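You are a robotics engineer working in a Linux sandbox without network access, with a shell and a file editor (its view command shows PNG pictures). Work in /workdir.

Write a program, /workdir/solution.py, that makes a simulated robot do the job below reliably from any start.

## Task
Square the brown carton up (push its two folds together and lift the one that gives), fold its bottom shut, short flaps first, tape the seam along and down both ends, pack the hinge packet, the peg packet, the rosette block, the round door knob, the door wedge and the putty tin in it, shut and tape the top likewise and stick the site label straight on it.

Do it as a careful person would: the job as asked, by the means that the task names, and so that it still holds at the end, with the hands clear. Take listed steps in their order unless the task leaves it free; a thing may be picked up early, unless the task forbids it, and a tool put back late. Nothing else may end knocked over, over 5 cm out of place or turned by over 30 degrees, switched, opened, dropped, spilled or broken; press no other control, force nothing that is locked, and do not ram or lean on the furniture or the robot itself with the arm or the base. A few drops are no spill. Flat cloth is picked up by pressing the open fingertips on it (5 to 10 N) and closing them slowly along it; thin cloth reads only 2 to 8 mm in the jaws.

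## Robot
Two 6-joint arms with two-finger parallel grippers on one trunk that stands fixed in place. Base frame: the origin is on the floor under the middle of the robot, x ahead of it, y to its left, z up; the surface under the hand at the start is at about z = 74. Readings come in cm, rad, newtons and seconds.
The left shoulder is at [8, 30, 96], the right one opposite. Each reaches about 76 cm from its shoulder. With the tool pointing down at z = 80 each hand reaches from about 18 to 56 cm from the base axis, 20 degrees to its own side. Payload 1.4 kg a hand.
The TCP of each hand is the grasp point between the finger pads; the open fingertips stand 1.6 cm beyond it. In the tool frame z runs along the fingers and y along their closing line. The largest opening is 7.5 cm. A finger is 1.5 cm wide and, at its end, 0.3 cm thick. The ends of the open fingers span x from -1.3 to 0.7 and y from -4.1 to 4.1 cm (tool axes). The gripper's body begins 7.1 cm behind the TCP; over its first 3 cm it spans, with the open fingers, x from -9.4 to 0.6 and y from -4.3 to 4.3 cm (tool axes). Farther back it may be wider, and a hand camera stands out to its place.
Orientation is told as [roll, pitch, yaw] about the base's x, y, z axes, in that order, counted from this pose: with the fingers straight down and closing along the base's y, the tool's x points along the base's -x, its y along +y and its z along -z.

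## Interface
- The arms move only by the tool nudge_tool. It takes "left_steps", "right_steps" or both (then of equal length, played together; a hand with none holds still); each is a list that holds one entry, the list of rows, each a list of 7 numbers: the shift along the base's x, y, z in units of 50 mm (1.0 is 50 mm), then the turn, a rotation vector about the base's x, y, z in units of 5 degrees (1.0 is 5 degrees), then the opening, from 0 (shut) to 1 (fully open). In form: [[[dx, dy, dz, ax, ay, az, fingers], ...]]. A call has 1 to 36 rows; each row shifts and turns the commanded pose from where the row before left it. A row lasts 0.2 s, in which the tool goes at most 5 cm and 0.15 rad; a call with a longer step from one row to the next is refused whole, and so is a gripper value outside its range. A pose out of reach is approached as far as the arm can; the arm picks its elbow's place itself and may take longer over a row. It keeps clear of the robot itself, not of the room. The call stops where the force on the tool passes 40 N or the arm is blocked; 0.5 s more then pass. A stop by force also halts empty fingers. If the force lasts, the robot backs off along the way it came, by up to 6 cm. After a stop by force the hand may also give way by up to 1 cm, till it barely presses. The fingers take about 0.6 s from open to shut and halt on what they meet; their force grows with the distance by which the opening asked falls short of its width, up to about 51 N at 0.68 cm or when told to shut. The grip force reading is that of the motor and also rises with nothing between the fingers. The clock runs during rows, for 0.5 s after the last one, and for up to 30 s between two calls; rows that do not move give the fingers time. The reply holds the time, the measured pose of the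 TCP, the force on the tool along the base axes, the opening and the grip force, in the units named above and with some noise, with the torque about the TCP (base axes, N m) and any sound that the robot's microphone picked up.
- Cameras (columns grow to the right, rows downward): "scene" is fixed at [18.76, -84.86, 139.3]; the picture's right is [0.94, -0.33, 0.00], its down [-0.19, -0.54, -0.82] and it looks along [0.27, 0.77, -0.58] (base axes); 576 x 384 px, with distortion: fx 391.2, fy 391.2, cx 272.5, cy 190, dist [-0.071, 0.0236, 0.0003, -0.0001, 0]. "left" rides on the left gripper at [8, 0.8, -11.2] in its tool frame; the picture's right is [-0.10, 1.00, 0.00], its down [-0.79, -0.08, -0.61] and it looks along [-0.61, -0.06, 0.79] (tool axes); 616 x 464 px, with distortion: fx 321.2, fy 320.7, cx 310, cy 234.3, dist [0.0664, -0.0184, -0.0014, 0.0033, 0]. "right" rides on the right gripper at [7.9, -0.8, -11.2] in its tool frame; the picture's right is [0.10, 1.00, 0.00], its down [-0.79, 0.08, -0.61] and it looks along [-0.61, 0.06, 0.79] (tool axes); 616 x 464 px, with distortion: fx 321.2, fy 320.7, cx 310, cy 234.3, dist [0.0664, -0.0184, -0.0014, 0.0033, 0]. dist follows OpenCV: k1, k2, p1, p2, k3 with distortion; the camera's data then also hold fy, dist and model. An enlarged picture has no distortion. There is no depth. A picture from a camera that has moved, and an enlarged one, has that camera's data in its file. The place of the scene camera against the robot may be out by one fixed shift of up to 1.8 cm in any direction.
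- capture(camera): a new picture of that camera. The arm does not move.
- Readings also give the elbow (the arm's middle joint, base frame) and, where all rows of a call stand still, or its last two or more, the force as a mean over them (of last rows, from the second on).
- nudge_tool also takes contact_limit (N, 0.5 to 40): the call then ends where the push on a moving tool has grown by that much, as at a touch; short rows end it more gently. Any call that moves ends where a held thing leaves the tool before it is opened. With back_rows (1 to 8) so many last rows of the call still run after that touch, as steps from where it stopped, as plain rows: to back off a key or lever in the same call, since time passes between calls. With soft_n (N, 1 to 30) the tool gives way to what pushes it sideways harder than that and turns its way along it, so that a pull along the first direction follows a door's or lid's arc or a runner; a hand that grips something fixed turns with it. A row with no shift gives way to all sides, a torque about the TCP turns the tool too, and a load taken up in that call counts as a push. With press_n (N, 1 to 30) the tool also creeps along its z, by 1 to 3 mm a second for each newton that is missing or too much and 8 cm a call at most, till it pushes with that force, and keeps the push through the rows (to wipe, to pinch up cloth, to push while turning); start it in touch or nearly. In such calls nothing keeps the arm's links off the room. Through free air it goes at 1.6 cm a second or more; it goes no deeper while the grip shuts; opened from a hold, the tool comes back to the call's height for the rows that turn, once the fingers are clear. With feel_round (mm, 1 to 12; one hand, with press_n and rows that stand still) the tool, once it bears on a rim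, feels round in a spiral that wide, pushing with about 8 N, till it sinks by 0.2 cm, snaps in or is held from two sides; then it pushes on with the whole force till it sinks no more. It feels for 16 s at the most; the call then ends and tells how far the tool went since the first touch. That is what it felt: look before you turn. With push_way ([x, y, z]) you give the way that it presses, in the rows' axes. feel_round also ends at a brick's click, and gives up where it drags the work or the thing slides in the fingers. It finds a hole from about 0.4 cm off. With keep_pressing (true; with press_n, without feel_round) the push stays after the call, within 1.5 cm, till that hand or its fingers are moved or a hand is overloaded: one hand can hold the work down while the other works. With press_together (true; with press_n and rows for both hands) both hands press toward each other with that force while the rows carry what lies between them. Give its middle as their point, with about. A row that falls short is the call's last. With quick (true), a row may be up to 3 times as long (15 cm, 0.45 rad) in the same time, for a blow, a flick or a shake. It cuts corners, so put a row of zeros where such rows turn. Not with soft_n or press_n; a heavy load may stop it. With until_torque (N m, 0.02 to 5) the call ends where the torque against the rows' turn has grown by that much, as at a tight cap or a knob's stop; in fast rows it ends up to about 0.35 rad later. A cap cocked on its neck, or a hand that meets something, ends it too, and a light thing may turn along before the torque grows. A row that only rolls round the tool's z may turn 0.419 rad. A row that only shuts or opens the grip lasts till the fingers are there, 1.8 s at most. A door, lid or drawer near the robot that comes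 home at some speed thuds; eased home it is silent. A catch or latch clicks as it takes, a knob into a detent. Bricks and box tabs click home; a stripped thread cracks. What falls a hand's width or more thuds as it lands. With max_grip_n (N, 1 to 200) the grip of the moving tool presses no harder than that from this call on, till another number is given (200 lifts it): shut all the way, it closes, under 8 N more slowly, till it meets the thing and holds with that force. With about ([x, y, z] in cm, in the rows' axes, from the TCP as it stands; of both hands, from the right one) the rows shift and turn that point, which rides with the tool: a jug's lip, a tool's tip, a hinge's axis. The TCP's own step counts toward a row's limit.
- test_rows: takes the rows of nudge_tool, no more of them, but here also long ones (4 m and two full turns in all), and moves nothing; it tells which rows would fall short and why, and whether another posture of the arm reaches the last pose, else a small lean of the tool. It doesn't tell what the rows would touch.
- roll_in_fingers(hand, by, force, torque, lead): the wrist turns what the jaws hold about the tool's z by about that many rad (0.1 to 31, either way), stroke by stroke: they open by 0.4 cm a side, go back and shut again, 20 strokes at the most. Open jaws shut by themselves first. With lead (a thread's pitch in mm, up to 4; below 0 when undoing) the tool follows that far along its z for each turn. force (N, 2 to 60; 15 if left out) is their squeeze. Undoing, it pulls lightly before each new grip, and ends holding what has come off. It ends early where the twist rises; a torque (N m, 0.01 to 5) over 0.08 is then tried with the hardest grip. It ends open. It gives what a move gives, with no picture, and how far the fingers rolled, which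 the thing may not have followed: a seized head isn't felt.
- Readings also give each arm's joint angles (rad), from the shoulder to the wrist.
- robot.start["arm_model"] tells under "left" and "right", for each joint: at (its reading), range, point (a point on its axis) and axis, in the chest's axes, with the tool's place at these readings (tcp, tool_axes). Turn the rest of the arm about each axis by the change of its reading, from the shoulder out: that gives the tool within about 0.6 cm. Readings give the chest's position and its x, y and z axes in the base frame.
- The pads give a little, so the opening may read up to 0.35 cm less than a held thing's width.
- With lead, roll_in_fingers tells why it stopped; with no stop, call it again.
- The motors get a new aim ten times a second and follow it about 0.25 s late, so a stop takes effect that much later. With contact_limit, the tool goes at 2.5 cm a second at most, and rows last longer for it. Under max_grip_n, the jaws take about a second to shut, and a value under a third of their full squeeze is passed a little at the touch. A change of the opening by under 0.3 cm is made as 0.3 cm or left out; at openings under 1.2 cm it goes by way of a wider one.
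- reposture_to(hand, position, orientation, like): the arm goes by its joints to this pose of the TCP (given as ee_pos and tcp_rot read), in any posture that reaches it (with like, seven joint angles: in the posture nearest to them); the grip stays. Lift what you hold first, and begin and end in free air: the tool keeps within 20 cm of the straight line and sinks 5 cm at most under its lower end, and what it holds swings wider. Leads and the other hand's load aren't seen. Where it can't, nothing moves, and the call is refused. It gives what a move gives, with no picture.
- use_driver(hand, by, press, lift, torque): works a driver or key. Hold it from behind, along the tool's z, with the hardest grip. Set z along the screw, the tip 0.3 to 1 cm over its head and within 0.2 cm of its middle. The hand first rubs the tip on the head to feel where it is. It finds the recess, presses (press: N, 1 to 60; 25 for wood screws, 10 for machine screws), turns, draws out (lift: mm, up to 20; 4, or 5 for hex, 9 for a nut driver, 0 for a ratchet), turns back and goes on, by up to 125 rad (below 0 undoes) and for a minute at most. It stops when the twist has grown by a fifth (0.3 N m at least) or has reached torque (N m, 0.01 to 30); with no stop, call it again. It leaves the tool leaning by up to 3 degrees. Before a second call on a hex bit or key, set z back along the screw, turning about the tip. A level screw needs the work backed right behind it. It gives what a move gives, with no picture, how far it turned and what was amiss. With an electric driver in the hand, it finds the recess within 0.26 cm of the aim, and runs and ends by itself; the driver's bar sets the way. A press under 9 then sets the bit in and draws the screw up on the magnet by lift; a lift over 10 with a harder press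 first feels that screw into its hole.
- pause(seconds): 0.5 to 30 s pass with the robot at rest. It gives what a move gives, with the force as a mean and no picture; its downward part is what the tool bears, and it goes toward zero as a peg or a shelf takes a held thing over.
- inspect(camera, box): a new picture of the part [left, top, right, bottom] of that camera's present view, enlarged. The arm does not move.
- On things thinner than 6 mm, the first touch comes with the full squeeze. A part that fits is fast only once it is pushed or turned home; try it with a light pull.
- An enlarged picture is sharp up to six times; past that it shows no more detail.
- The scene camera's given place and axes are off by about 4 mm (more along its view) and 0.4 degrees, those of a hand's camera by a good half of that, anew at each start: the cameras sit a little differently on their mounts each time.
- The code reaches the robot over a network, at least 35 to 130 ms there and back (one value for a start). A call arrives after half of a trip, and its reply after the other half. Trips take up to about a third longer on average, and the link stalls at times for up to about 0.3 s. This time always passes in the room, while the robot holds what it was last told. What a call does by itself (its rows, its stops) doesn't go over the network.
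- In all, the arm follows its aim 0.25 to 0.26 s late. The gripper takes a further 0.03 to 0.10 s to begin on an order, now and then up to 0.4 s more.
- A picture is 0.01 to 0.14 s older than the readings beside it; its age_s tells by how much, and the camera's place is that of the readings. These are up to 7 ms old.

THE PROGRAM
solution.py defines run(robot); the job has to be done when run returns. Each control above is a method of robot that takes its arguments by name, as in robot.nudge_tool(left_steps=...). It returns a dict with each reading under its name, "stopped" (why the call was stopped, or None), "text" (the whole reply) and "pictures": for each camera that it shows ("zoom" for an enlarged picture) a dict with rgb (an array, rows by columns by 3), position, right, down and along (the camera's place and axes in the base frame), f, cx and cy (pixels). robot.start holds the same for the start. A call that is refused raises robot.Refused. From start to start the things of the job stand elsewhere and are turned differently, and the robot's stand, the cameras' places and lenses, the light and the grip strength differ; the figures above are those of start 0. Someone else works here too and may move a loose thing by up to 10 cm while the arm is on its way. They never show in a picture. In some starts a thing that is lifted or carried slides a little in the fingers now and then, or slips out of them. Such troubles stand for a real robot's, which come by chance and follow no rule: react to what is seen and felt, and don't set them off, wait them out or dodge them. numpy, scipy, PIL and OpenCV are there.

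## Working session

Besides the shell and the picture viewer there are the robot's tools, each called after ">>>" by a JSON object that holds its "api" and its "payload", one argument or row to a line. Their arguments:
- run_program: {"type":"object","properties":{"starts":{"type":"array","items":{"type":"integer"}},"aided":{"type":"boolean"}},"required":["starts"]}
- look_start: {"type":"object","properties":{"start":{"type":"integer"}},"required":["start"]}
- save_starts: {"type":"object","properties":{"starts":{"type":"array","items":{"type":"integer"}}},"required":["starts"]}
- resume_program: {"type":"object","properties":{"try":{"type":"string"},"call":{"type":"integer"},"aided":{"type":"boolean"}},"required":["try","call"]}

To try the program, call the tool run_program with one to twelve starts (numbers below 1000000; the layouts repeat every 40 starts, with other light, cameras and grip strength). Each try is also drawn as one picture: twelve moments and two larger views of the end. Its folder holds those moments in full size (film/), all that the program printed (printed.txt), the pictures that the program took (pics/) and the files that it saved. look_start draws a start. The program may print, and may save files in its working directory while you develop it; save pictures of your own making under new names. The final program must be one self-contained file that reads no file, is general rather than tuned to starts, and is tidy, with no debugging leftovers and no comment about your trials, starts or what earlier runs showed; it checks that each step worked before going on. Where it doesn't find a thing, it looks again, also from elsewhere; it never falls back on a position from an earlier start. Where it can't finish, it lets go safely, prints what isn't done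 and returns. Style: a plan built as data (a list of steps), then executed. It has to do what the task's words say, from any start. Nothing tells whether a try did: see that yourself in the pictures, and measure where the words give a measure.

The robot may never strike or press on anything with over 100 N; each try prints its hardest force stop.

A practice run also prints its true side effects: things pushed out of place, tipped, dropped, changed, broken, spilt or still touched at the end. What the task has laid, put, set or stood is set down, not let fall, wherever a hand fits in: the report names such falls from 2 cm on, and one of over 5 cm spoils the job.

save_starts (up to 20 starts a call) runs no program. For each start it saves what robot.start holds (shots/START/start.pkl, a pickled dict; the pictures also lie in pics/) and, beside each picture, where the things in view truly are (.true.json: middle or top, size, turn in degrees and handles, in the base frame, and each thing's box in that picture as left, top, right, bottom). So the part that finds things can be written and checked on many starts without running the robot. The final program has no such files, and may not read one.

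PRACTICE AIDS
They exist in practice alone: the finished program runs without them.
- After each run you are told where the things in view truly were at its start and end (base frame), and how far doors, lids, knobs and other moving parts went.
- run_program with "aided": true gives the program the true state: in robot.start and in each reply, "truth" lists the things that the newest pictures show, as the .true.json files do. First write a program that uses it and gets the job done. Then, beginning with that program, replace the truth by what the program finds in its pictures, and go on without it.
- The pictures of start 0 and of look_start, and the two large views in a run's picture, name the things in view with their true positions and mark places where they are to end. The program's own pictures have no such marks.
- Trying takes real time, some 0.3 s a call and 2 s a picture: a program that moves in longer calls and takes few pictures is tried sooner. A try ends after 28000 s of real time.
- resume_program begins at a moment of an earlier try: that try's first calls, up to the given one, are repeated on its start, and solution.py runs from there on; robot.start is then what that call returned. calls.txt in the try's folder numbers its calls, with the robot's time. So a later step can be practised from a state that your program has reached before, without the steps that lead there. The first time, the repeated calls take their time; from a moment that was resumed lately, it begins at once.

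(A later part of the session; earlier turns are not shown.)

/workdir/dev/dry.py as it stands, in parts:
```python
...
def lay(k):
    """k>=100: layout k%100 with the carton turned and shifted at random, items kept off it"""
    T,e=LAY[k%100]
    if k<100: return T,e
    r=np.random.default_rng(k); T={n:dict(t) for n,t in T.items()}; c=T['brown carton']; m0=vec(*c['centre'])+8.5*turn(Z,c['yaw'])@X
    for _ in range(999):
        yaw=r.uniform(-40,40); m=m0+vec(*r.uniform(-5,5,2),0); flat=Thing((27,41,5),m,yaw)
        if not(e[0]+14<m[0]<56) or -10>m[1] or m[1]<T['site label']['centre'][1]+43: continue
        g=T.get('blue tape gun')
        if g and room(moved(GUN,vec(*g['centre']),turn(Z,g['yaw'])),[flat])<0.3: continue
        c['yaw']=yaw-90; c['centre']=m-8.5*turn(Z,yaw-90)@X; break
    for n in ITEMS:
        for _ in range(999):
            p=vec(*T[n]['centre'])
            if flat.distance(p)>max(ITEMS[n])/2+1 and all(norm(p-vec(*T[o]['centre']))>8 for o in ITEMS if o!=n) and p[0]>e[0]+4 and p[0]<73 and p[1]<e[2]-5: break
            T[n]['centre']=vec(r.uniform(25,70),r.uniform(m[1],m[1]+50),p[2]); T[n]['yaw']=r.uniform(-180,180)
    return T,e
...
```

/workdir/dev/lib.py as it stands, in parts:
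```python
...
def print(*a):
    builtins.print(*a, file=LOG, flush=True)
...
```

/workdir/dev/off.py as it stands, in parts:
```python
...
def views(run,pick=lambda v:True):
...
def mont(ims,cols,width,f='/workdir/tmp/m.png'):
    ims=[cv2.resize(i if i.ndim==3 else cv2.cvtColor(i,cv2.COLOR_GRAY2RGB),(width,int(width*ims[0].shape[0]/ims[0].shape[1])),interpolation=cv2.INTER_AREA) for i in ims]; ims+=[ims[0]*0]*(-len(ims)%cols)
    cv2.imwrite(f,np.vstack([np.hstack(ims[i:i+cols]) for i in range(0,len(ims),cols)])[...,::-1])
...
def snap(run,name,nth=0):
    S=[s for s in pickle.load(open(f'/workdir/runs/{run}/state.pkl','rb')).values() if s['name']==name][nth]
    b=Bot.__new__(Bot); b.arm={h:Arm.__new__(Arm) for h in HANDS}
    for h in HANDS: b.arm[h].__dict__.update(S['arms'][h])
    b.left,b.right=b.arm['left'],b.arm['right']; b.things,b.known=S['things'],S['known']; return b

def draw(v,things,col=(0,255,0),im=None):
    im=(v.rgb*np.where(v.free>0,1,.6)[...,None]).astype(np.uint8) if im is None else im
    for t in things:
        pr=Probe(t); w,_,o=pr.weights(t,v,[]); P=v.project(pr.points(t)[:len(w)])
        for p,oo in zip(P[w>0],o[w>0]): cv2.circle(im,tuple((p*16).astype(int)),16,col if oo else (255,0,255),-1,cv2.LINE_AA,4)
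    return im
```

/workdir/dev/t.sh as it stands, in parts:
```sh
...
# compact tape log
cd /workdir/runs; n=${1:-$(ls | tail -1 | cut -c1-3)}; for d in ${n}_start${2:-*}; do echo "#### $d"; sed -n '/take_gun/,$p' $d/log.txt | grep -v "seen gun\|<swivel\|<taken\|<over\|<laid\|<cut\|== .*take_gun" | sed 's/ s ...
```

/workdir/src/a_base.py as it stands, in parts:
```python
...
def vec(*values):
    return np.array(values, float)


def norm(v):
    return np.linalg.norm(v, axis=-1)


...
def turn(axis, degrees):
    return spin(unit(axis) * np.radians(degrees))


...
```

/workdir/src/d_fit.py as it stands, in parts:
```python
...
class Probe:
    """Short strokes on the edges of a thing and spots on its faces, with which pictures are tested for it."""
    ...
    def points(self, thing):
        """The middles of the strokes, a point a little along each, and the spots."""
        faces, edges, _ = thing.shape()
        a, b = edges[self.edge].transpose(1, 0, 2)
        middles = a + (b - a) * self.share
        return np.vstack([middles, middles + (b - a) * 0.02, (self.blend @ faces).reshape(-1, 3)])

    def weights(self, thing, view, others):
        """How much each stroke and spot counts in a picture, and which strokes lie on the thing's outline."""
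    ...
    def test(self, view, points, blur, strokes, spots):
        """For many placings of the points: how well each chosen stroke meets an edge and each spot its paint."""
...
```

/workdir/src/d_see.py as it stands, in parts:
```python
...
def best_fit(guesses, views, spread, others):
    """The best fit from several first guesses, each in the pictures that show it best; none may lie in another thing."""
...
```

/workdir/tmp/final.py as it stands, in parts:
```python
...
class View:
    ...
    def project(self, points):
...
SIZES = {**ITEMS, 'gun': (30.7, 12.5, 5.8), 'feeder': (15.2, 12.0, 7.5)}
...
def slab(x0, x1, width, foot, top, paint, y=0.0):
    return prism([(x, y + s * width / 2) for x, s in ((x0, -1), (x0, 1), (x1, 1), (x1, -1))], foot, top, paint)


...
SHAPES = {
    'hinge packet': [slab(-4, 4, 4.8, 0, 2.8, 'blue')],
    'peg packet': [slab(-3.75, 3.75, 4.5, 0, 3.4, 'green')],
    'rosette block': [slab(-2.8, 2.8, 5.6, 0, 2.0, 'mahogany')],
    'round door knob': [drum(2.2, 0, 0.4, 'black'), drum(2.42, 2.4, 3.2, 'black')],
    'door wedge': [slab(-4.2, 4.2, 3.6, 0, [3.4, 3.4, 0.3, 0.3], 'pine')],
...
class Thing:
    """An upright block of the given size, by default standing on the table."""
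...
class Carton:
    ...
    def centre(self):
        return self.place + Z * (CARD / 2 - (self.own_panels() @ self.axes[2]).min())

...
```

```bash
cd /workdir; sed -n '/lay_over/,$p' runs/116_start67/log.txt | cut -c1-200 | head -20; grep -B14 -m1 "FAILED" runs/116_start67/log.txt | cut -c1-220; cat src/f_turn.py
```

```text
FAILED in 26 lay_over t=545 call=247 Trouble('the carton is not found')  | require:38 < find:1183 < lay_over:1608
[fail] t=545 l p=[ 39.1  27.  101. ] dp=[ 0.9  0.4 -0.9] dR=[2. 0. 2.] P=[0.3 0.1 2.1] op=7.49 q=[ -7   9  90  77  50 -85] lag=[-1  1 -1  1 -2 -3]
[fail] t=545 r p=[ 22.4 -12.4 107. ] dp=[0.4 0.8 0.5] dR=[ 2. -2. -1.] P=[ 0.8  0.1 -1.2] op=7.49 q=[ 52 -25 106  65 102  19] lag=[ 0 -1  1 -1  0  0]
   seen xy=[46.1 -2. ] yaw=-3 skew=2 up=[ 1  1  3 -2] m=-0.12[  0.15   0.27 175.36] | err [-22.3  -0.9] -4 sk 3 fl [-1  1  2  0] lo [90 90 90 90] DZ=0.3 TILT=55
   seen xy=[64.9 -1.5] yaw=-4 skew=2 up=[ 2 -1 -4  5] m=-0.19[  0.07   0.52 591.28] | err [-3.5 -0.6] -5 sk -0 fl [ 1  0 -5  5] lo [90 90 90 90] DZ=0.3 TILT=55
   seen xy=[64.9 -1.4] yaw=-3 skew=2 up=[ 2  2 -5  7] m=-0.18[  0.08   0.53 724.2 ] | err [-3.5 -0.4] -5 sk -0 fl [ 0  2 -6  8] lo [94 90 90 90] DZ=0.4 TILT=55
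   seen xy=[63.6  4.5] yaw=17 skew=78 up=[90 90 90 90] m=-0.17[  0.07   0.64 661.18] | err [-4.8  5.5] 16 sk 76 fl [89 90 89 90] lo [94  0  0  0] DZ=-4.6 TILT=35
   seen xy=[65.3 -0.8] yaw=-1 skew=2 up=[-2 -2  1 -1] m=-0.10[  0.14   0.62 586.67] | err [-3.1  0.1] -2 sk -0 fl [-3 -2  0  0] lo [94 90 90 90] DZ=3.8 TILT=35
   seen xy=[67.6 -0.4] yaw=34 skew=2 up=[-1  1 -7  7] m=-0.24[  0.02   0.6  827.94] | err [-0.8  0.5] 33 sk -0 fl [-3  2 -8  7] lo [94 90 90 90] DZ=0.4 TILT=55
   seen xy=[49.8 -2.7] yaw=90 skew=2 up=[-1 -1 -5  2] m=-0.21[  0.06   0.37 595.15] | err [-18.6  -1.7] 89 sk -0 fl [-2 -1 -6  2] lo [94 90 90 90] DZ=0.4 TILT=55
   seen xy=[65.4 -2.5] yaw=-27 skew=2 up=[ 3 -3 -1  2] m=-0.22[  0.04   0.56 734.48] | err [-3.  -1.5] -28 sk -0 fl [ 1 -2 -2  2] lo [94 90 90 90] DZ=0.4 TILT=55
   seen xy=[46.1 -2. ] yaw=-3 skew=2 up=[ 1  1  3 -2] m=-0.12[  0.15   0.27 175.36] | err [-22.2  -1.1] -4 sk -0 fl [-1  1  2 -2] lo [94 90 90 90] DZ=0.4 TILT=55
FAILED in -1 recover t=593 call=261 Trouble('the carton is not found')  | require:38 < find:1183 < recover:2316
[fail] t=593 l p=[ 39.1  27.  100.9] dp=[ 1.   0.3 -1. ] dR=[2. 0. 1.] P=[-0.1  0.5  3. ] op=7.49 q=[ -7   9  90  77  50 -85] lag=[-1  1 -1  1 -2 -3]
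[fail] t=593 r p=[ 22.6 -12.4 107. ] dp=[0.6 0.7 0.5] dR=[ 2. -2. -1.] P=[ 0.2  0.2 -0.9] op=7.49 q=[ 52 -24 106  65 102  19] lag=[ 0 -1  1 -1  0  0]
   seen xy=[46.3 -1.8] yaw=-2 skew=2 up=[-1 -1  2 -2] m=-0.13[  0.15   0.27 176.93] | err [-22.1  -0.6] -4 sk 3 fl [-2 -1  1  0] lo [90 90 90 90] DZ=0.3 TILT=55
   seen xy=[65.4 -4.1] yaw=1 skew=2 up=[-2  0 -6  5] m=-0.20[  0.06   0.52 549.93] | err [-3.  -3.2] -0 sk -0 fl [-3  0 -7  5] lo [90 90 90 90] DZ=0.3 TILT=55
   seen xy=[64.9 -1.5] yaw=-4 skew=2 up=[ 2  1 -4  5] m=-0.20[  0.06   0.53 701.26] | err [-3.4 -0.5] -5 sk -0 fl [ 0  1 -5  6] lo [94 90 90 90] DZ=0.4 TILT=55
   seen xy=[65.2 -1.3] yaw=0 skew=1 up=[90 90 90 90] m=-0.09[  0.15   0.62 518.48] | err [-3.2 -0.4] -1 sk -1 fl [89 90 89 90] lo [94  0  0  0] DZ=-4.6 TILT=35
   seen xy=[63.6 -2.3] yaw=-1 skew=2 up=[1 2 2 1] m=-0.21[  0.05   0.58 627.1 ] | err [-4.8 -1.3] -2 sk -0 fl [-1  3  1  1] lo [94 90 90 90] DZ=3.8 TILT=35
[half] t=522 l p=[38.3 10.6 92.6] dp=[ 1.1 -0.2 -0.3] dR=[ 1. -3.  1.] P=[-3.1 -4.5  3.7] op=0.0 q=[ 19  -3 136  -2  66  18] lag=[ 1  1 -2  0 -8  1]
[half] t=522 r p=[ 38.5 -16.   93.1] dp=[0.5 0.5 0.1] dR=[ 0. -2.  0.] P=[-1.8  5.1  1.6] op=0.0 q=[  6  -3 133   7  53   4] lag=[ 2  1 -2  2 -5  2]
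   <hang> t=526 xy=[47.7 -1.2] yaw=-1 skew=-2 up=[97 95 90 90] lo=[0 0 0 0] DZ=2.6 TILT=42 op 0.0 0.0
[hang] t=526 l p=[42.1 12.4 95.2] dp=[ 0.9 -0.2 -0.9] dR=[ 1. -1.  0.] P=[-0.4 -6.4  2.1] op=0.0 q=[ 12  14 104  33  56  12] lag=[ 1  1 -1 -1 -7  1]
[hang] t=526 r p=[ 41.6 -14.2  96. ] dp=[ 0.3  0.5 -0.1] dR=[ 0. -1. -0.] P=[0.4 6.7 0.7] op=0.0 q=[  8  12 105  36  53  10] lag=[ 2  1 -1 -1 -5  2]
   seen xy=[46.3 -2.6] yaw=-2 skew=2 up=[ 0 -1  1 -2] m=-0.15[  0.13   0.27 174.11] | err [-22.1  -1.4] -4 sk 3 fl [-1  0  1  0] lo [90 90 90 90] DZ=0.3 TILT=55
   seen xy=[68.  -1.4] yaw=-0 skew=2 up=[0 3 0 2] m=-0.17[  0.08   0.62 502.51] | err [-0.4 -0.5] -1 sk -0 fl [-1  3  0  2] lo [90 90 90 90] DZ=0.3 TILT=55
   seen xy=[64.  -1.5] yaw=-3 skew=2 up=[1 1 1 3] m=-0.17[  0.09   0.5  618.34] | err [-4.4 -0.5] -4 sk -0 fl [0 0 0 3] lo [94 90 90 90] DZ=0.4 TILT=55
   seen xy=[65.3 -1.5] yaw=1 skew=-2 up=[90 90 90 90] m=-0.15[  0.1    0.63 526.21] | err [-3.1 -0.6] -0 sk -4 fl [89  0 89 90] lo [94  0  0  0] DZ=-4.6 TILT=35
   seen xy=[65.2 -0.9] yaw=0 skew=2 up=[-1 -2 -2  0] m=-0.09[  0.15   0.63 630.79] | err [-3.2  0.1] -1 sk -0 fl [-3  0 -3  0] lo [94 90 90 90] DZ=3.8 TILT=35
   seen xy=[64.9 -0.4] yaw=47 skew=2 up=[ 1  0  0 -1] m=-0.24[  0.02   0.54 660.33] | err [-3.5  0.5] 46 sk -0 fl [-1  0  0 -1] lo [94 90 90 90] DZ=0.4 TILT=55
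   seen xy=[50.8 -2.5] yaw=91 skew=2 up=[ 0  0  1 -2] m=-0.20[  0.08   0.38 612.4 ] | err [-17.5  -1.5] 90 sk -0 fl [-1  0  1 -2] lo [94 90 90 90] DZ=0.4 TILT=55
   seen xy=[67.  -3.8] yaw=-23 skew=2 up=[1 0 1 1] m=-0.20[  0.06   0.58 712.15] | err [-1.3 -2.8] -24 sk -0 fl [0 0 1 2] lo [94 90 90 90] DZ=0.4 TILT=55
   seen xy=[46.3 -2.6] yaw=-2 skew=2 up=[ 0 -1  1 -2] m=-0.15[  0.13   0.27 174.11] | err [-22.1  -1.6] -3 sk -0 fl [-1  0  1 -2] lo [94 90 90 90] DZ=0.4 TILT=55
FAILED in 26 lay_over t=545 call=247 Trouble('the carton is not found')  | require:38 < find:1183 < lay_over:1608


# ---------------------------------------------------------------- turning the carton

def swivel(bot, half, lever, first, degrees, place):
    """Turns the shut carton on the table: two fingers push opposite walls, each near one end of its wall."""
    box = bot.things['carton']
    top = box.centre[2] + WALL + CARD

    def stage(hand, share, push=0.0, away=0.0, up=0.0):
        out = turn(Z, first + degrees * share) @ X * SIDE[hand]
        edge = box.place + (place - box.place) * share + out * (half + CARD / 2 + away)
        edge = level(edge + np.cross(Z, out) * lever * np.sign(degrees), top + up)
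        offset = edge - vec(6, 30 * SIDE[hand], top)
        R = rpy(0, -np.clip(2 * (norm(offset) - 37), 15, 35) - 1.5 * up, heading(offset))
        return against(edge, -out, R, 2.5), R, 0, -push * out

    travel(bot, **{h: stage(h, 0, away=1.6, up=5)[:3] for h in HANDS})
    bot.both(lambda h: [stage(h, 0, away=1.6), stage(h, 0)], step=2)
    count = int(abs(degrees) / 10) + 4
    bot.both(lambda h: [stage(h, share, 1.5) for share in line(0, 1, count + 1)[1:]], step=1.5, rest=1)
    spy(bot, 'swivel')
    bot.both(lambda h: [stage(h, 1, away=1.5), stage(h, 1, away=2, up=5)], step=2)
    bot.things['carton'] = box.but(place=place, yaw=box.yaw + degrees)
    find(bot, 'carton')


def swap_ends(bot):
    """From now on the carton counts as straight when it has been turned end for end."""
    bot.things['carton'] = bot.things['carton'].but(yaw=bot.things['carton'].yaw - 180)


def set_straight(bot):
    """Turns and slides the shut carton till it stands straight at the taping place."""
    place = taping_place(bot)
    for _ in range(5):
        box = bot.things['carton']
        if abs(box.yaw) < 11 and norm(box.place - place) < 4:
            return
        if box.yaw < -100:
            swivel(bot, SHORT, 8, box.yaw + 180, -80 - box.yaw, place)
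        else:
            swivel(bot, LONG, 5.5, box.yaw + 90, -box.yaw, place)
    raise Trouble('the carton does not come to stand straight')


def lay_over(bot):
    """Lays the carton on its far wall. Two fingertips nip it by the near edges of its end walls and lift it,
    so that it swings round between them till its open end faces the robot."""
    box = bot.things['carton']
    goal = box.but(place=vec(max(43, bot.known['work place'][0] - 1), -1, TABLE), yaw=0.0, pitch=90.0)
    nip = vec(-6.8, 0, -1.3)
    start, end = (at.centre + at.axes @ nip for at in (box, goal))

    def stage(hand, share, height, push=0.0, away=0.0):
        F = turn(Z, box.yaw * (1 - share))
        out, ahead = F @ Y * SIDE[hand], F @ turn(Y, 35 + 35 * share) @ X
        R = frame(ahead * cos(40) - out * sin(40), SIDE[hand] * (ahead * sin(40) + out * cos(40)))
        return tip(level(start + (end - start) * share, height) + out * (LONG + CARD + 0.25 + away), R), R, 0, -push * out

    travel(bot, **{h: stage(h, 0, start[2] + 2, away=3)[:3] for h in HANDS})
    bot.both(lambda h: [stage(h, 0, start[2], away=0.8)], settle=2)
    bot.both(lambda h: [stage(h, 0, start[2]), stage(h, 0, start[2], 7.5)], step=0.6)
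    spy(bot, 'nip', HANDS)
    bot.both(lambda h: [stage(h, 0.5, TABLE + 18, 7.5)], step=1)
    spy(bot, 'half', HANDS)
    bot.both(lambda h: [stage(h, 1, TABLE + 21, 7.5)], step=0.5, rest=6)
    spy(bot, 'hang', HANDS)
    bot.both(lambda h: [stage(h, 1, end[2] - 0.5, 7.5), stage(h, 1, end[2] - 0.5), stage(h, 1, end[2], away=1.5)], step=0.6)
    bot.both(lambda h: [stage(h, 1, end[2] + 4, away=3)])
    bot.things['carton'] = goal.but(pitch=-90.0, skew=-box.skew, upper=box.lower, lower=[90] * 4)
    find(bot, 'carton')
```

```bash
cd /workdir; grep -n -B7 -A12 "FAILED" runs/116_start45/log.txt | cut -c1-200 | sed -n 1,60p
```

```text
174-   seen xy=[39.  -0.4] yaw=1 skew=1 up=[ 0 -2  2  1] m=0.07[  0.32   0.75 177.58] | err [ 0.3 -0. ] 0 sk -1 fl [ 0 -2  1  1] lo [90 90 90 90]
175-put in door wedge (180, 40, 0.65)
176-   seen door wedge [53.  45.6] 159 m=0.11[ 0.56  0.93 25.  ] | err [0.7 0. ] -1
177-sunk -0.95
178-[low] t=623 l p=[51.6 46.  75.4] dp=[-0.4  0.  -0.1] dR=[-1.  1.  1.] P=[ 2.  -0.1 -1. ] op=3.5 q=[-26  46 100   5  62 -38] lag=[ 0 -1  0 -1 -1  0]
179-   <shut> t=623 door   err [-0.7 -0.1] dz 0.0 yaw 2 tilt 0 op 3.5
180-   !! t=627 heard: thud | stopped in row 6 (left hand): the held thing left the tool; the commanded pose is now the measured one || stopped in row 6 (left hand): the held thing left the tool; the 
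181:FAILED in 29 pack_one t=627 call=303 Trouble('the door wedge has slipped from the fingers')  | lose:313 < send:293 < send:2458 < move:338 < travel:843 < approach:1209 < put_in:2047 < pack_one:2126
182-[fail] t=627 l p=[52.4 46.1 98.4] dp=[0. 0. 0.] dR=[0. 0. 0.] P=[0. 0. 0.] op=0.0 q=[-25  29  72  48  63 -37] lag=[0 0 0 0 0 0]
183-[fail] t=627 r p=[ 25.9 -20.3 103.1] dp=[0. 0. 0.] dR=[0. 0. 0.] P=[0. 0. 0.] op=7.47 q=[ 18 -27 116  64  72 -33] lag=[0 0 0 0 0 0]
184-   seen door wedge [53.  37.3] -62 m=0.10[  0.49   0.9  124.53] | err [0.1 0.1] 0
185-   seen xy=[38.7 -0.4] yaw=0 skew=1 up=[-1  1  3  0] m=0.09[  0.54   0.75 177.34] | err [-0.1 -0. ] 0 sk -1 fl [-1  1  2  0] lo [90 90 90 90]
186-== -1 recover t=677.2 call=337 cpu=11 mb=484
187-   seen xy=[38.8 -0.2] yaw=1 skew=1 up=[0 5 3 2] m=0.09[  0.51   0.75 193.23] | err [0.  0.1] 0 sk -1 fl [0 5 2 2] lo [90 90 90 90]
188-put in door wedge (0, 40, 1.3)
189-   seen door wedge [53.2 37.4] -63 m=0.10[ 0.77  0.67 15.81] | err [0.3 0.1] -1
190-sunk -0.98
191-[low] t=697 l p=[52.2 38.7 75.3] dp=[-0.3 -0.2 -0.2] dR=[-0.  1.  0.] P=[0.5 0.4 0. ] op=3.5 q=[-20  54  81  40  50 -81] lag=[ 0 -1  0  0 -1  1]
192-   <shut> t=697 door   err [-0.5 -0.2] dz 0.0 yaw 2 tilt 0 op 3.5
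193-   seen xy=[39.1 -0.1] yaw=1 skew=1 up=[ 1 -1  1  0] m=0.06[  0.36   0.68 106.77] | err [0.3 0.2] 1 sk -1 fl [ 1 -1  0  0] lo [90 90 90 90]
--
200-   seen xy=[38.9 -0.5] yaw=-0 skew=1 up=[ 2 10  3  6] m=0.07[  0.36   0.75 191.  ] | err [ 0.2 -0. ] -0 sk -1 fl [ 2 10  2  0] lo [90 90 90 90]
201-put in peg packet (180, 10, -1.9500000000000002)
202-   seen peg packet [32.6 47.1] 167 m=0.13[ 0.9   0.83 24.13] | err [0.2 0.2] -1
203-sunk -0.87
204-[low] t=742 l p=[34.1 46.4 75.4] dp=[-0.4 -0.3 -0.2] dR=[-0.  1.  1.] P=[ 0.6 -0.1  2.4] op=4.1 q=[-29  32 120  22  83 -41] lag=[ 1 -2 -1  1  0  1]
205-   <shut> t=742 peg p  err [-0.2 -0.4] dz 0.0 yaw 2 tilt 0 op 4.1
206-   !! t=744 stopped in row 1 (left hand): the held thing left the tool; the commanded pose is now the measured one || stopped in row 1 (left hand): the held thing left the tool; the commanded pose
207:FAILED in 30 pack_one t=744 call=382 Trouble('the peg packet has slipped from the fingers')  | lose:313 < send:293 < send:2458 < move:338 < travel:843 < approach:1209 < put_in:2047 < pack_one:2126
208-[fail] t=744 l p=[34.7 46.7 83. ] dp=[0. 0. 0.] dR=[0. 0. 0.] P=[0. 0. 0.] op=0.0 q=[-29  21 114  36  83 -41] lag=[0 0 0 0 0 0]
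209-[fail] t=744 r p=[ 24.9 -20.1 102.5] dp=[0. 0. 0.] dR=[0. 0. 0.] P=[0. 0. 0.] op=7.47 q=[ 20 -28 117  65  72 -31] lag=[0 0 0 0 0 0]
210-   seen peg packet [33.4 47.4] -12 m=0.10[ 0.51  0.84 82.43] | err [0.1 0. ] 0
211-   seen xy=[38.6 -0.6] yaw=0 skew=1 up=[-1  4  2  1] m=0.09[  0.54   0.76 190.77] | err [-0.  -0.1] 0 sk -1 fl [-1  4  1  1] lo [90 90 90 90]
212-== -1 recover t=791.0 call=417 cpu=7 mb=484
213-   seen xy=[38.7 -0.4] yaw=0 skew=1 up=[0 3 2 2] m=0.09[  0.55   0.75 183.63] | err [0.  0.1] 0 sk -1 fl [0 3 1 2] lo [90 90 90 90]
214-put in peg packet (0, 10, -1.9500000000000002)
215-   seen peg packet [33.7 47.5] -12 m=0.12[ 0.79  0.84 24.12] | err [0.3 0.2] 0
216-sunk -0.89
217-   !! t=811 heard: crack || 
218-[low] t=811 l p=[35.6 46.9 75.4] dp=[ 0.1 -0.2 -0.2] dR=[-1. -0.  0.] P=[0.1 0.4 0.9] op=4.0 q=[-29  34 116  23  83 -40] lag=[ 0 -1  0  1  0  0]
219-   <shut> t=811 peg p  err [-0.3 -0.2] dz 0.0 yaw 1 tilt 0 op 4.0
```

```bash
cd /workdir; grep -l "crack" runs/*/log.txt | tr '\n' ' '; echo; for f in runs/11[136]_*/log.txt; do echo "$(echo $f | cut -d/ -f2) $(grep -h '<nip>\|<half>\|<hang>' $f | tail -4 | grep 'lo=\[0 0 0 0\]' | grep 'up=\[9' | sed 's/yaw=[^ ]* skew=[^ ]* up=.*lo=\[0 0 0 0\]//; s/ op.*//; s/t=[0-9]*//' | tr -s ' ' | tr '\n' ' ')"; done; cat dev/off.py
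```

```text
runs/116_start45/log.txt 
111_start82  <nip> xy=[44.7 -5.7]   <half> xy=[47.1 -3.5] DZ=2.4 TILT=27  <hang> xy=[43.7 -0.9] DZ=-0.4 TILT=82 
111_start87 
111_start89  <nip> xy=[44.9 -5.4]   <half> xy=[47.3 -3.2] DZ=2.4 TILT=26 
111_start90  <nip> xy=[41.9 -5.4]   <half> xy=[45.3 -3.3] DZ=2.2 TILT=25 
111_start91  <nip> xy=[41. -5.8]   <half> xy=[45. -3.6] DZ=2.4 TILT=24 
111_start94  <nip> xy=[40.8 -4.8]   <half> xy=[44.6 -2.9] DZ=2.4 TILT=25 
111_start95  <nip> xy=[41.3 -5.2]   <half> xy=[45. -3.] DZ=2.4 TILT=25 
111_start99  <nip> xy=[41.5 -5.4]   <half> xy=[45.3 -3.2] DZ=2.4 TILT=25  <hang> xy=[43.2 -0.9] DZ=-0.1 TILT=82 
113_start20  <nip> xy=[41.4 -5.7]   <half> xy=[45.5 -3.6] DZ=2.3 TILT=24 
113_start21 
113_start22 
113_start23  <nip> xy=[40.6 -5.3]   <half> xy=[44.5 -3.3] DZ=2.4 TILT=26 
113_start24  <nip> xy=[41.2 -5.3]   <half> xy=[45.5 -3.3] DZ=2.4 TILT=23 
113_start25 
113_start26  <nip> xy=[41.5 -5.8]   <half> xy=[45.2 -3.6] DZ=2.5 TILT=24 
113_start27 
116_start40 
116_start44  <nip> xy=[41.5 -5.3]   <half> xy=[44.6 -2.9] DZ=2.1 TILT=23  <hang> xy=[41.6 -0.8] DZ=0.2 TILT=88 
116_start45  <nip> xy=[41.6 -5.4]   <half> xy=[45.1 -3.4] DZ=2.4 TILT=24  <hang> xy=[42.3 -1.1] DZ=-0.2 TILT=86 
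116_start57  <nip> xy=[40.4 -4.9]   <half> xy=[44. -3.] DZ=2.3 TILT=23 
116_start61  <nip> xy=[41.5 -5. ]   <half> xy=[45.2 -3.2] DZ=2.4 TILT=25 
116_start62  <nip> xy=[43. -4.5]   <half> xy=[45.9 -2.9] DZ=2.4 TILT=23  <hang> xy=[42. -1.4] DZ=0.1 TILT=89 
116_start65 
116_start67  <nip> xy=[42. -4.3]   <half> xy=[45.7 -2.7] DZ=2.4 TILT=22  <hang> xy=[47.7 -1.2] DZ=2.6 TILT=42 
"""offline: from off import *  -> all of src + views(run)"""
import sys,glob,pickle,os,json,time,numpy as np
np.set_printoptions(precision=2,suppress=True,linewidth=170,legacy='1.25')
exec(''.join(open(f).read() for f in sorted(glob.glob('/workdir/src/*.py'))))
def note(*a): print(*a)
import types
SOL = sys.modules['sol'] = types.ModuleType('sol')
for _c in (Thing, Carton, Label): _c.__module__ = 'sol'; setattr(SOL, _c.__name__, _c)
def views(run,pick=lambda v:True):
    d=f'/workdir/runs/{run}'; D=pickle.load(open(d+'/views.pkl','rb'))
    if not os.path.exists(d+'/sums.pkl'): pickle.dump({int(cv2.imread(f).sum()):f for f in glob.glob(d+'/pics/*.png')},open(d+'/sums.pkl','wb'))
    S=pickle.load(open(d+'/sums.pkl','rb')); out=[]
    for w in D['views']:
        v=View.__new__(View); v.__dict__.update(w)
        if not pick(v) or v.sum not in S: continue
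        v.file=S[v.sum]; v.rgb=cv2.imread(v.file)[...,::-1].copy(); v.free=np.full(v.rgb.shape[:2],255,np.uint8)
        v.maps={}
        if v.camera in HANDS: cv2.fillPoly(v.free,[FINGER_OUTLINE],0)
        if hasattr(v,'table'): v.hide_arms()
        out.append(v)
    return out,D
def mont(ims,cols,width,f='/workdir/tmp/m.png'):
    ims=[cv2.resize(i if i.ndim==3 else cv2.cvtColor(i,cv2.COLOR_GRAY2RGB),(width,int(width*ims[0].shape[0]/ims[0].shape[1])),interpolation=cv2.INTER_AREA) for i in ims]; ims+=[ims[0]*0]*(-len(ims)%cols)
    cv2.imwrite(f,np.vstack([np.hstack(ims[i:i+cols]) for i in range(0,len(ims),cols)])[...,::-1])
def recal(run):
    """survey views of a run, calibrated afresh (cached)"""
    V,D=views(run); f=f'/workdir/runs/{run}/cal.pkl'; V=V[:22]
    if not os.path.exists(f):
        for v in V: v.eye,v.axes=v.given
        found,_=adjust(V[1:]); V[0].correct(None,found['scene'][1]); pickle.dump((found,[(v.eye,v.axes) for v in V]),open(f,'wb'))
    found,P=pickle.load(open(f,'rb'))
    for v,p in zip(V,P): v.eye,v.axes=p; v.arms={h:(q+found[h][0],o) for h,(q,o) in v.arms.items()}
    return V,D
def poly(im,v,P,col=(0,255,0),k=1,closed=True):
    P=np.array(P); Q=np.vstack([np.linspace(a,b,12) for a,b in zip(P,np.roll(P,-1,0))][:None if closed else -1]); px=v.project(Q)*k+(k-1)/2
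    for a,b in zip(px,px[1:]):
        if np.isfinite(a+b).all() and abs(a).max()<1e4: cv2.line(im,tuple((a*16).astype(int)),tuple((b*16).astype(int)),col,1,cv2.LINE_AA,4)
def drawblock(im,v,t,col=(0,255,0),k=1):
    C=lambda z:[t.centre+t.axes@(t.size/2*vec(a,b,z)) for a,b in((1,1),(1,-1),(-1,-1),(-1,1))]
    poly(im,v,C(1),col,k); poly(im,v,C(-1),col,k)
    for a,b in zip(C(1),C(-1)): poly(im,v,[a,b],col,k,False)
def snap(run,name,nth=0):
    S=[s for s in pickle.load(open(f'/workdir/runs/{run}/state.pkl','rb')).values() if s['name']==name][nth]
    b=Bot.__new__(Bot); b.arm={h:Arm.__new__(Arm) for h in HANDS}
    for h in HANDS: b.arm[h].__dict__.update(S['arms'][h])
    b.left,b.right=b.arm['left'],b.arm['right']; b.things,b.known=S['things'],S['known']; return b

def draw(v,things,col=(0,255,0),im=None):
    im=(v.rgb*np.where(v.free>0,1,.6)[...,None]).astype(np.uint8) if im is None else im
    for t in things:
        pr=Probe(t); w,_,o=pr.weights(t,v,[]); P=v.project(pr.points(t)[:len(w)])
        for p,oo in zip(P[w>0],o[w>0]): cv2.circle(im,tuple((p*16).astype(int)),16,col if oo else (255,0,255),-1,cv2.LINE_AA,4)
    return im
```

View /workdir/runs/116_start67/film.png

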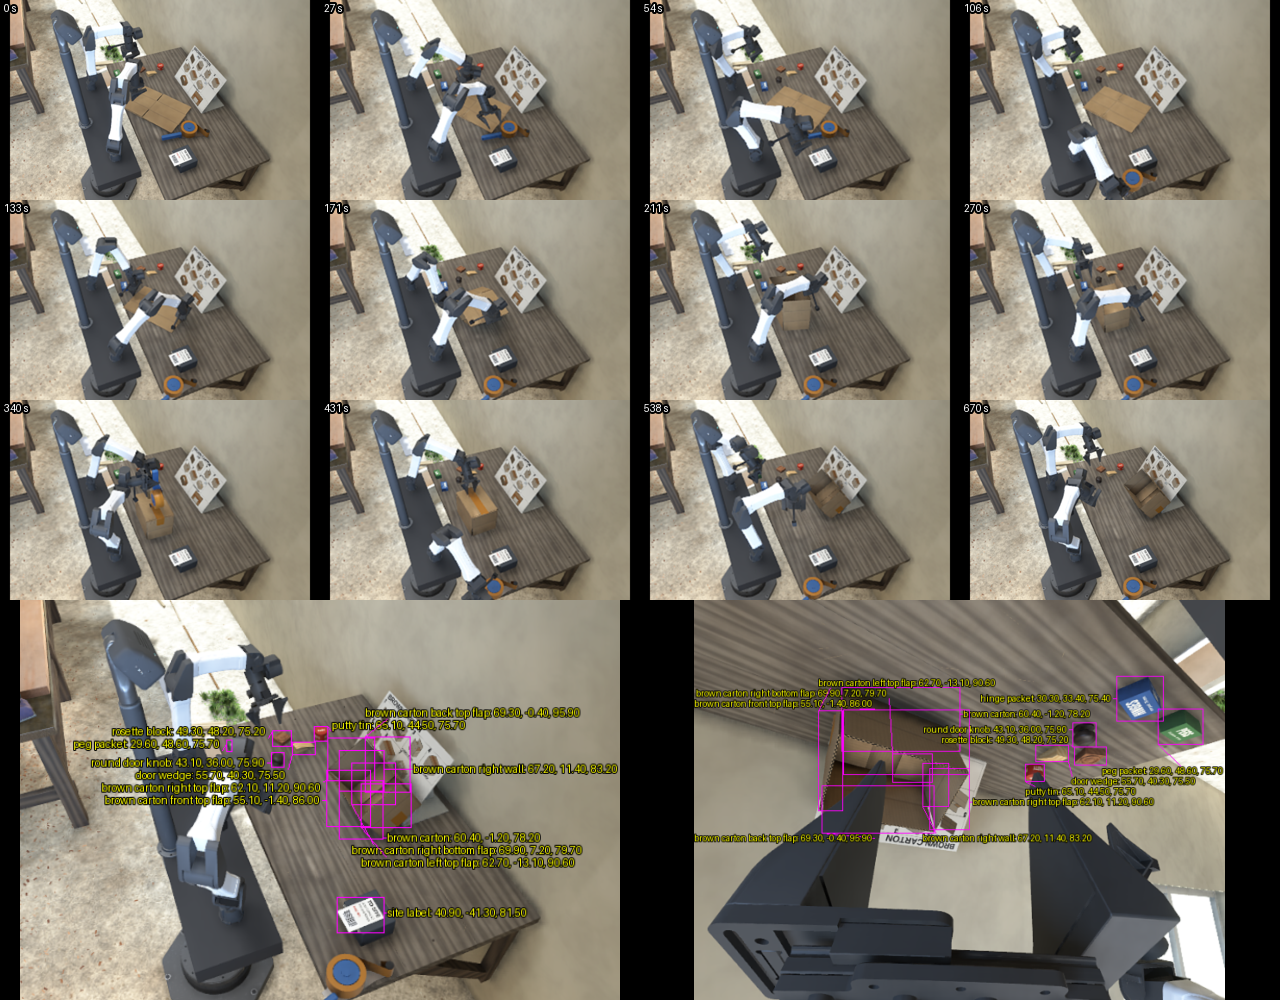

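```bash
cd /workdir; for f in runs/11[136]_*/log.txt; do echo "$(echo $f | cut -d/ -f2) $(grep -A3 '^\[half\].* r p=' $f | sed 's/yaw=[^ ]* skew=[^ ]* up=.*lo=\[[^]]*\]//; s/ op.*//; s/t=[0-9]*//; s/dR=.*P=/P=/' | tail -3 | tr -s ' ' | tr '\n' ' ' | cut -c1-200)"; done | grep hang; cat > tmp/f40.py <<'E'
import sys; sys.path.insert(0,'dev')
from off import *
V,D=views('116_start40', lambda v: v.tag in ('calibrate','take_stock'))
f=Thing(SIZES['feeder'],(41.5,-49.8),0.4,name='feeder')
pr=Probe(f); V=[v for v in V if hasattr(v,'table')]
V.sort(key=lambda v:-pr.weights(f,v,[])[0].sum()/norm(f.centre-v.eye))
ims=[]
for v in V[:6]:
    c=v.project(f.centre[None])[0].astype(int); im=draw(v,[f],im=v.rgb.copy()); pad=lambda i:np.pad(i,((130,130),(130,130),(0,0)))[c[1]:c[1]+260,c[0]:c[0]+260]
    ims+= [pad(v.rgb),pad(im)]
mont(ims,4,300); print(len(V))
E
timeout 200 python3 tmp/f40.py
```

```text
111_start82  <hang> xy=[43.7 -0.9] DZ=-0.4 TILT=82 [hang] l p=[41.6 12.3 96. ] dp=[ 0.3 -0.3 -0.2] P=[-0.3 -5.3 1.8] [hang] r p=[ 41.2 -14. 96.3] dp=[-0.1 0.6 0.1] P=[0.4 6. 0.4] 
111_start87  <hang> xy=[41.5 -1.3] DZ=0.2 TILT=88 [hang] l p=[42. 12.1 95.8] dp=[ 0.7 -0.5 -0.3] P=[-0.5 -5. 2. ] [hang] r p=[ 41.8 -14. 96.3] dp=[0.5 0.6 0.1] P=[0.5 5.3 1.2] 
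111_start89  <hang> xy=[41.5 -0.9] DZ=-0.5 TILT=81 [hang] l p=[41.6 12.4 96.1] dp=[ 0.3 -0.2 -0.1] P=[-0.4 -6.3 1.4] [hang] r p=[ 41.5 -14.2 96.1] dp=[ 0.3 0.4 -0. ] P=[0.4 6.1 0.8] 
111_start90  <hang> xy=[42.7 -0. ] DZ=-4.9 TILT=90 [hang] l p=[41.4 10.6 97.5] dp=[ 0.1 -2. 1.3] P=[-0. -1.8 0. ] [hang] r p=[ 40.8 -12.6 97.1] dp=[-0.5 2. 1. ] P=[-0.5 -1.4 2.6] 
111_start91  <hang> xy=[37.9 -0.5] DZ=-4.9 TILT=90 [hang] l p=[41.2 10.4 97.1] dp=[-0.1 -2.3 1. ] P=[ 0.8 -2.8 -0.9] [hang] r p=[ 40.1 -12.1 96.8] dp=[-1.2 2.5 0.7] P=[-0.6 -0.6 1.9] 
111_start94  <hang> xy=[41.1 -0.9] DZ=0.5 TILT=86 [hang] l p=[41.8 12.3 95.8] dp=[ 0.5 -0.4 -0.4] P=[-0.7 -5.4 2. ] [hang] r p=[ 41.5 -13.9 96.2] dp=[0.2 0.7 0. ] P=[0. 5.2 1.1] 
111_start95  <hang> xy=[41.4 -0.9] DZ=-0.1 TILT=86 [hang] l p=[41.3 12.5 95.8] dp=[ 0. -0.1 -0.3] P=[-0.4 -6.4 1.6] [hang] r p=[ 41.7 -14.1 96.3] dp=[0.4 0.5 0.1] P=[-0.2 5.3 1.7] 
111_start99  <hang> xy=[43.2 -0.9] DZ=-0.1 TILT=82 [hang] l p=[41. 12.4 95.8] dp=[-0.2 -0.2 -0.3] P=[-0.2 -6.3 1.8] [hang] r p=[ 41.6 -14.1 96. ] dp=[ 0.3 0.5 -0.1] P=[ 0.5 6.5 -0. ] 
113_start20  <hang> xy=[41.5 -1.2] DZ=-0.3 TILT=85 [hang] l p=[41.5 12.2 95.8] dp=[ 0.2 -0.4 -0.3] P=[-0.4 -6.9 1.7] [hang] r p=[ 41.6 -14.4 96. ] dp=[ 0.3 0.2 -0.1] P=[-0.4 5. 2.2] 
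113_start23  <hang> xy=[40.6 0.2] DZ=-4.9 TILT=90 [hang] l p=[40.5 10.7 97. ] dp=[-0.8 -1.9 0.9] P=[ 0.4 -3.1 -1.4] [hang] r p=[ 40. -11.7 97.2] dp=[-1.3 3. 1. ] P=[1.1 0.3 0.5] 
113_start24  <hang> xy=[43.3 -0.1] DZ=-4.9 TILT=90 [hang] l p=[40.5 10.6 96.7] dp=[-0.8 -2. 0.6] P=[ 0.7 -2.7 -0.7] [hang] r p=[ 40.5 -12.4 96.8] dp=[-0.7 2.2 0.7] P=[-0. -0.9 2.5] 
113_start26  <hang> xy=[41.6 -1.2] DZ=0.1 TILT=88 [hang] l p=[41.6 12.3 95.7] dp=[ 0.3 -0.4 -0.5] P=[ 0.4 -7.2 1.2] [hang] r p=[ 41.6 -14.1 96.5] dp=[0.3 0.5 0.4] P=[0.5 6.2 0.5] 
116_start44  <hang> xy=[41.6 -0.8] DZ=0.2 TILT=88 [hang] l p=[41.2 12.5 95.9] dp=[-0.1 -0.1 -0.3] P=[-0.3 -6.2 1.5] [hang] r p=[ 41.7 -14. 96. ] dp=[ 0.4 0.7 -0.2] P=[1.2 7. 0.3] 
116_start45  <hang> xy=[42.3 -1.1] DZ=-0.2 TILT=86 [hang] l p=[41. 12.4 95.6] dp=[-0.3 -0.2 -0.6] P=[-0.1 -6. 2. ] [hang] r p=[ 41.4 -14.1 96.6] dp=[0.1 0.6 0.5] P=[ 0.5 6.5 -0.3] 
116_start57  <hang> xy=[40.8 -1. ] DZ=0.1 TILT=85 [hang] l p=[41. 12.6 95.7] dp=[-0.3 -0.1 -0.5] P=[-0. -6.9 1.3] [hang] r p=[ 41.5 -14.2 96. ] dp=[ 0.2 0.5 -0.1] P=[ 1.1 7.9 -0.9] 
116_start61  <hang> xy=[47.5 -0.9] DZ=-4.9 TILT=90 [hang] l p=[41.3 10.6 97.4] dp=[-0. -2. 1.2] P=[ 0.4 -2.5 -0.7] [hang] r p=[ 41.2 -12.4 96.9] dp=[-0.1 2.3 0.8] P=[-0.5 -1.4 3.2] 
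116_start62  <hang> xy=[42. -1.4] DZ=0.1 TILT=89 [hang] l p=[41.4 12.5 95.6] dp=[ 0.1 -0.1 -0.6] P=[ 0. -5.9 2.2] [hang] r p=[ 41.3 -14.2 96.4] dp=[0. 0.4 0.3] P=[ 0.6 7. -0. ] 
116_start65  <hang> xy=[40.9 -0.8] DZ=-0.8 TILT=83 [hang] l p=[41.1 12.4 96.1] dp=[-0.2 -0.3 -0.1] P=[-0.2 -6. 1.5] [hang] r p=[ 41.2 -14.1 95.7] dp=[-0.1 0.5 -0.4] P=[ 1.1 8.5 -0.9] 
116_start67  <hang> xy=[47.7 -1.2] DZ=2.6 TILT=42 [hang] l p=[42.1 12.4 95.2] dp=[ 0.9 -0.2 -0.9] P=[-0.4 -6.4 2.1] [hang] r p=[ 41.6 -14.2 96. ] dp=[ 0.3 0.5 -0.1] P=[0.4 6.7 0.7] 
66
```

View /workdir/tmp/m.png

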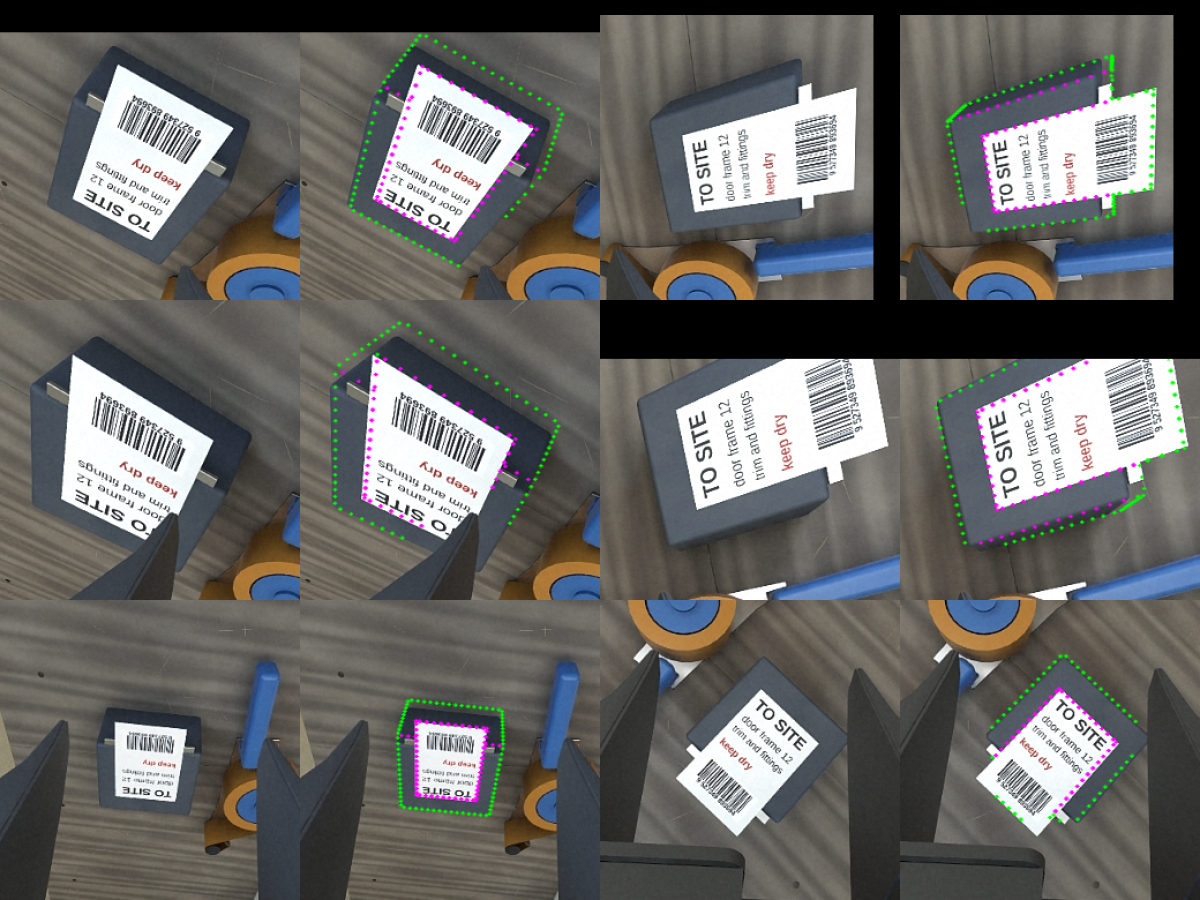

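```bash
cd /workdir; cat > tmp/f41.py <<'E'
import sys; sys.path.insert(0,'dev')
from off import *
import __main__ as M, off
runs=sys.argv[1:]
body=lambda x0,x1,w,top,foot=0:[slab(x0,x1,w,foot,top,None),slab(-6.7,4.7,7.6,7.5,7.51,'white')]
data=[]
for run in runs:
    V,D=views(run, lambda v: v.tag=='calibrate'); V=[v for v in V if hasattr(v,'table') and v.camera!='scene']
    b=snap(run,'take_stock'); t=[v.truth['site label'] for v in V if 'site label' in v.truth][0]; tf=b.known['tf']
    p=turn(Z,tf[2])@(vec(*t['centre'])+turn(Z,t['yaw']+90)@X)+vec(*tf[:2],0)
    f=Thing(SIZES['feeder'],p,t['yaw']+90+tf[2],name='feeder')
    SHAPES['feeder']=body(-4.4,7.6,11.8,7.3); g0,m0=best_fit([f],V,[2,2,25],[])
    SHAPES['feeder']=SHAPES['feeder'][1:]; g,m=best_fit([f],V,[2,2,25],[])
    print(run,'old %.2f'%m0,(g0.centre-f.centre)[:2],round(g0.yaw-f.yaw),'label only %.2f'%m,(g.centre-f.centre)[:2],round(g.yaw-f.yaw),flush=True)
    pr=Probe(g); V.sort(key=lambda v:-pr.weights(g,v,[])[0].sum()/norm(g.centre-v.eye)); data.append((g,V[:4]))
def score(P):
    SHAPES['feeder']=body(*P)[:1]; s=0
    for g,V in data:
        pr=Probe(g); pts=np.repeat(pr.points(g)[None],40,0); a=b=0
        for v in V:
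            w,_,o=pr.weights(g,v,[]); w=w*o; k=np.flatnonzero(w)
            if len(k): a+=pr.test(v,pts,0.12,k,k[:0])[0][0]@w[k]; b+=w.sum()
        s+=a/b
    return s/len(data)
P=[-4.4,7.6,11.8,7.3]
for it in range(2):
    for i in range(4):
        c=[(score(P[:i]+[P[i]+d]+P[i+1:]),P[i]+d) for d in np.arange(-1.5,1.6,.25)/(1+2*it)]; P[i]=max(c)[1]
    print(np.round(P,2),max(c)[0])
E
timeout 550 python3 tmp/f41.py 116_start{40,44,45,57,61,62,65,67}
```

```text
116_start40 old -0.08 [-0.8  -0.08] 1 label only 0.09 [ 0.11 -0.15] 1
116_start44 old 0.07 [ 0.75 -0.32] 1 label only 0.08 [-0.3  -0.31] 0
116_start45 old 0.10 [-0.19 -0.13] 1 label only 0.11 [-0.05 -0.12] 1
116_start57 old 0.08 [-0.62  0.14] -1 label only 0.11 [ 0.25 -0.45] 0
116_start61 old 0.08 [1.01 0.01] 1 label only 0.09 [-0.02  0.13] 0
116_start62 old 0.08 [ 0.06 -0.16] -1 label only 0.11 [ 0.08 -0.15] 0
116_start65 old 0.07 [ 0.01 -0.12] 1 label only 0.11 [ 0.05 -0.13] 1
116_start67 old 0.08 [ 0.21 -0.5 ] 1 label only 0.10 [ 0.21 -0.5 ] 1
[-3.4   7.35 11.8   7.3 ] 0.6203041769458042
[-3.48  7.35 11.88  7.22] 0.6426211956524052
```

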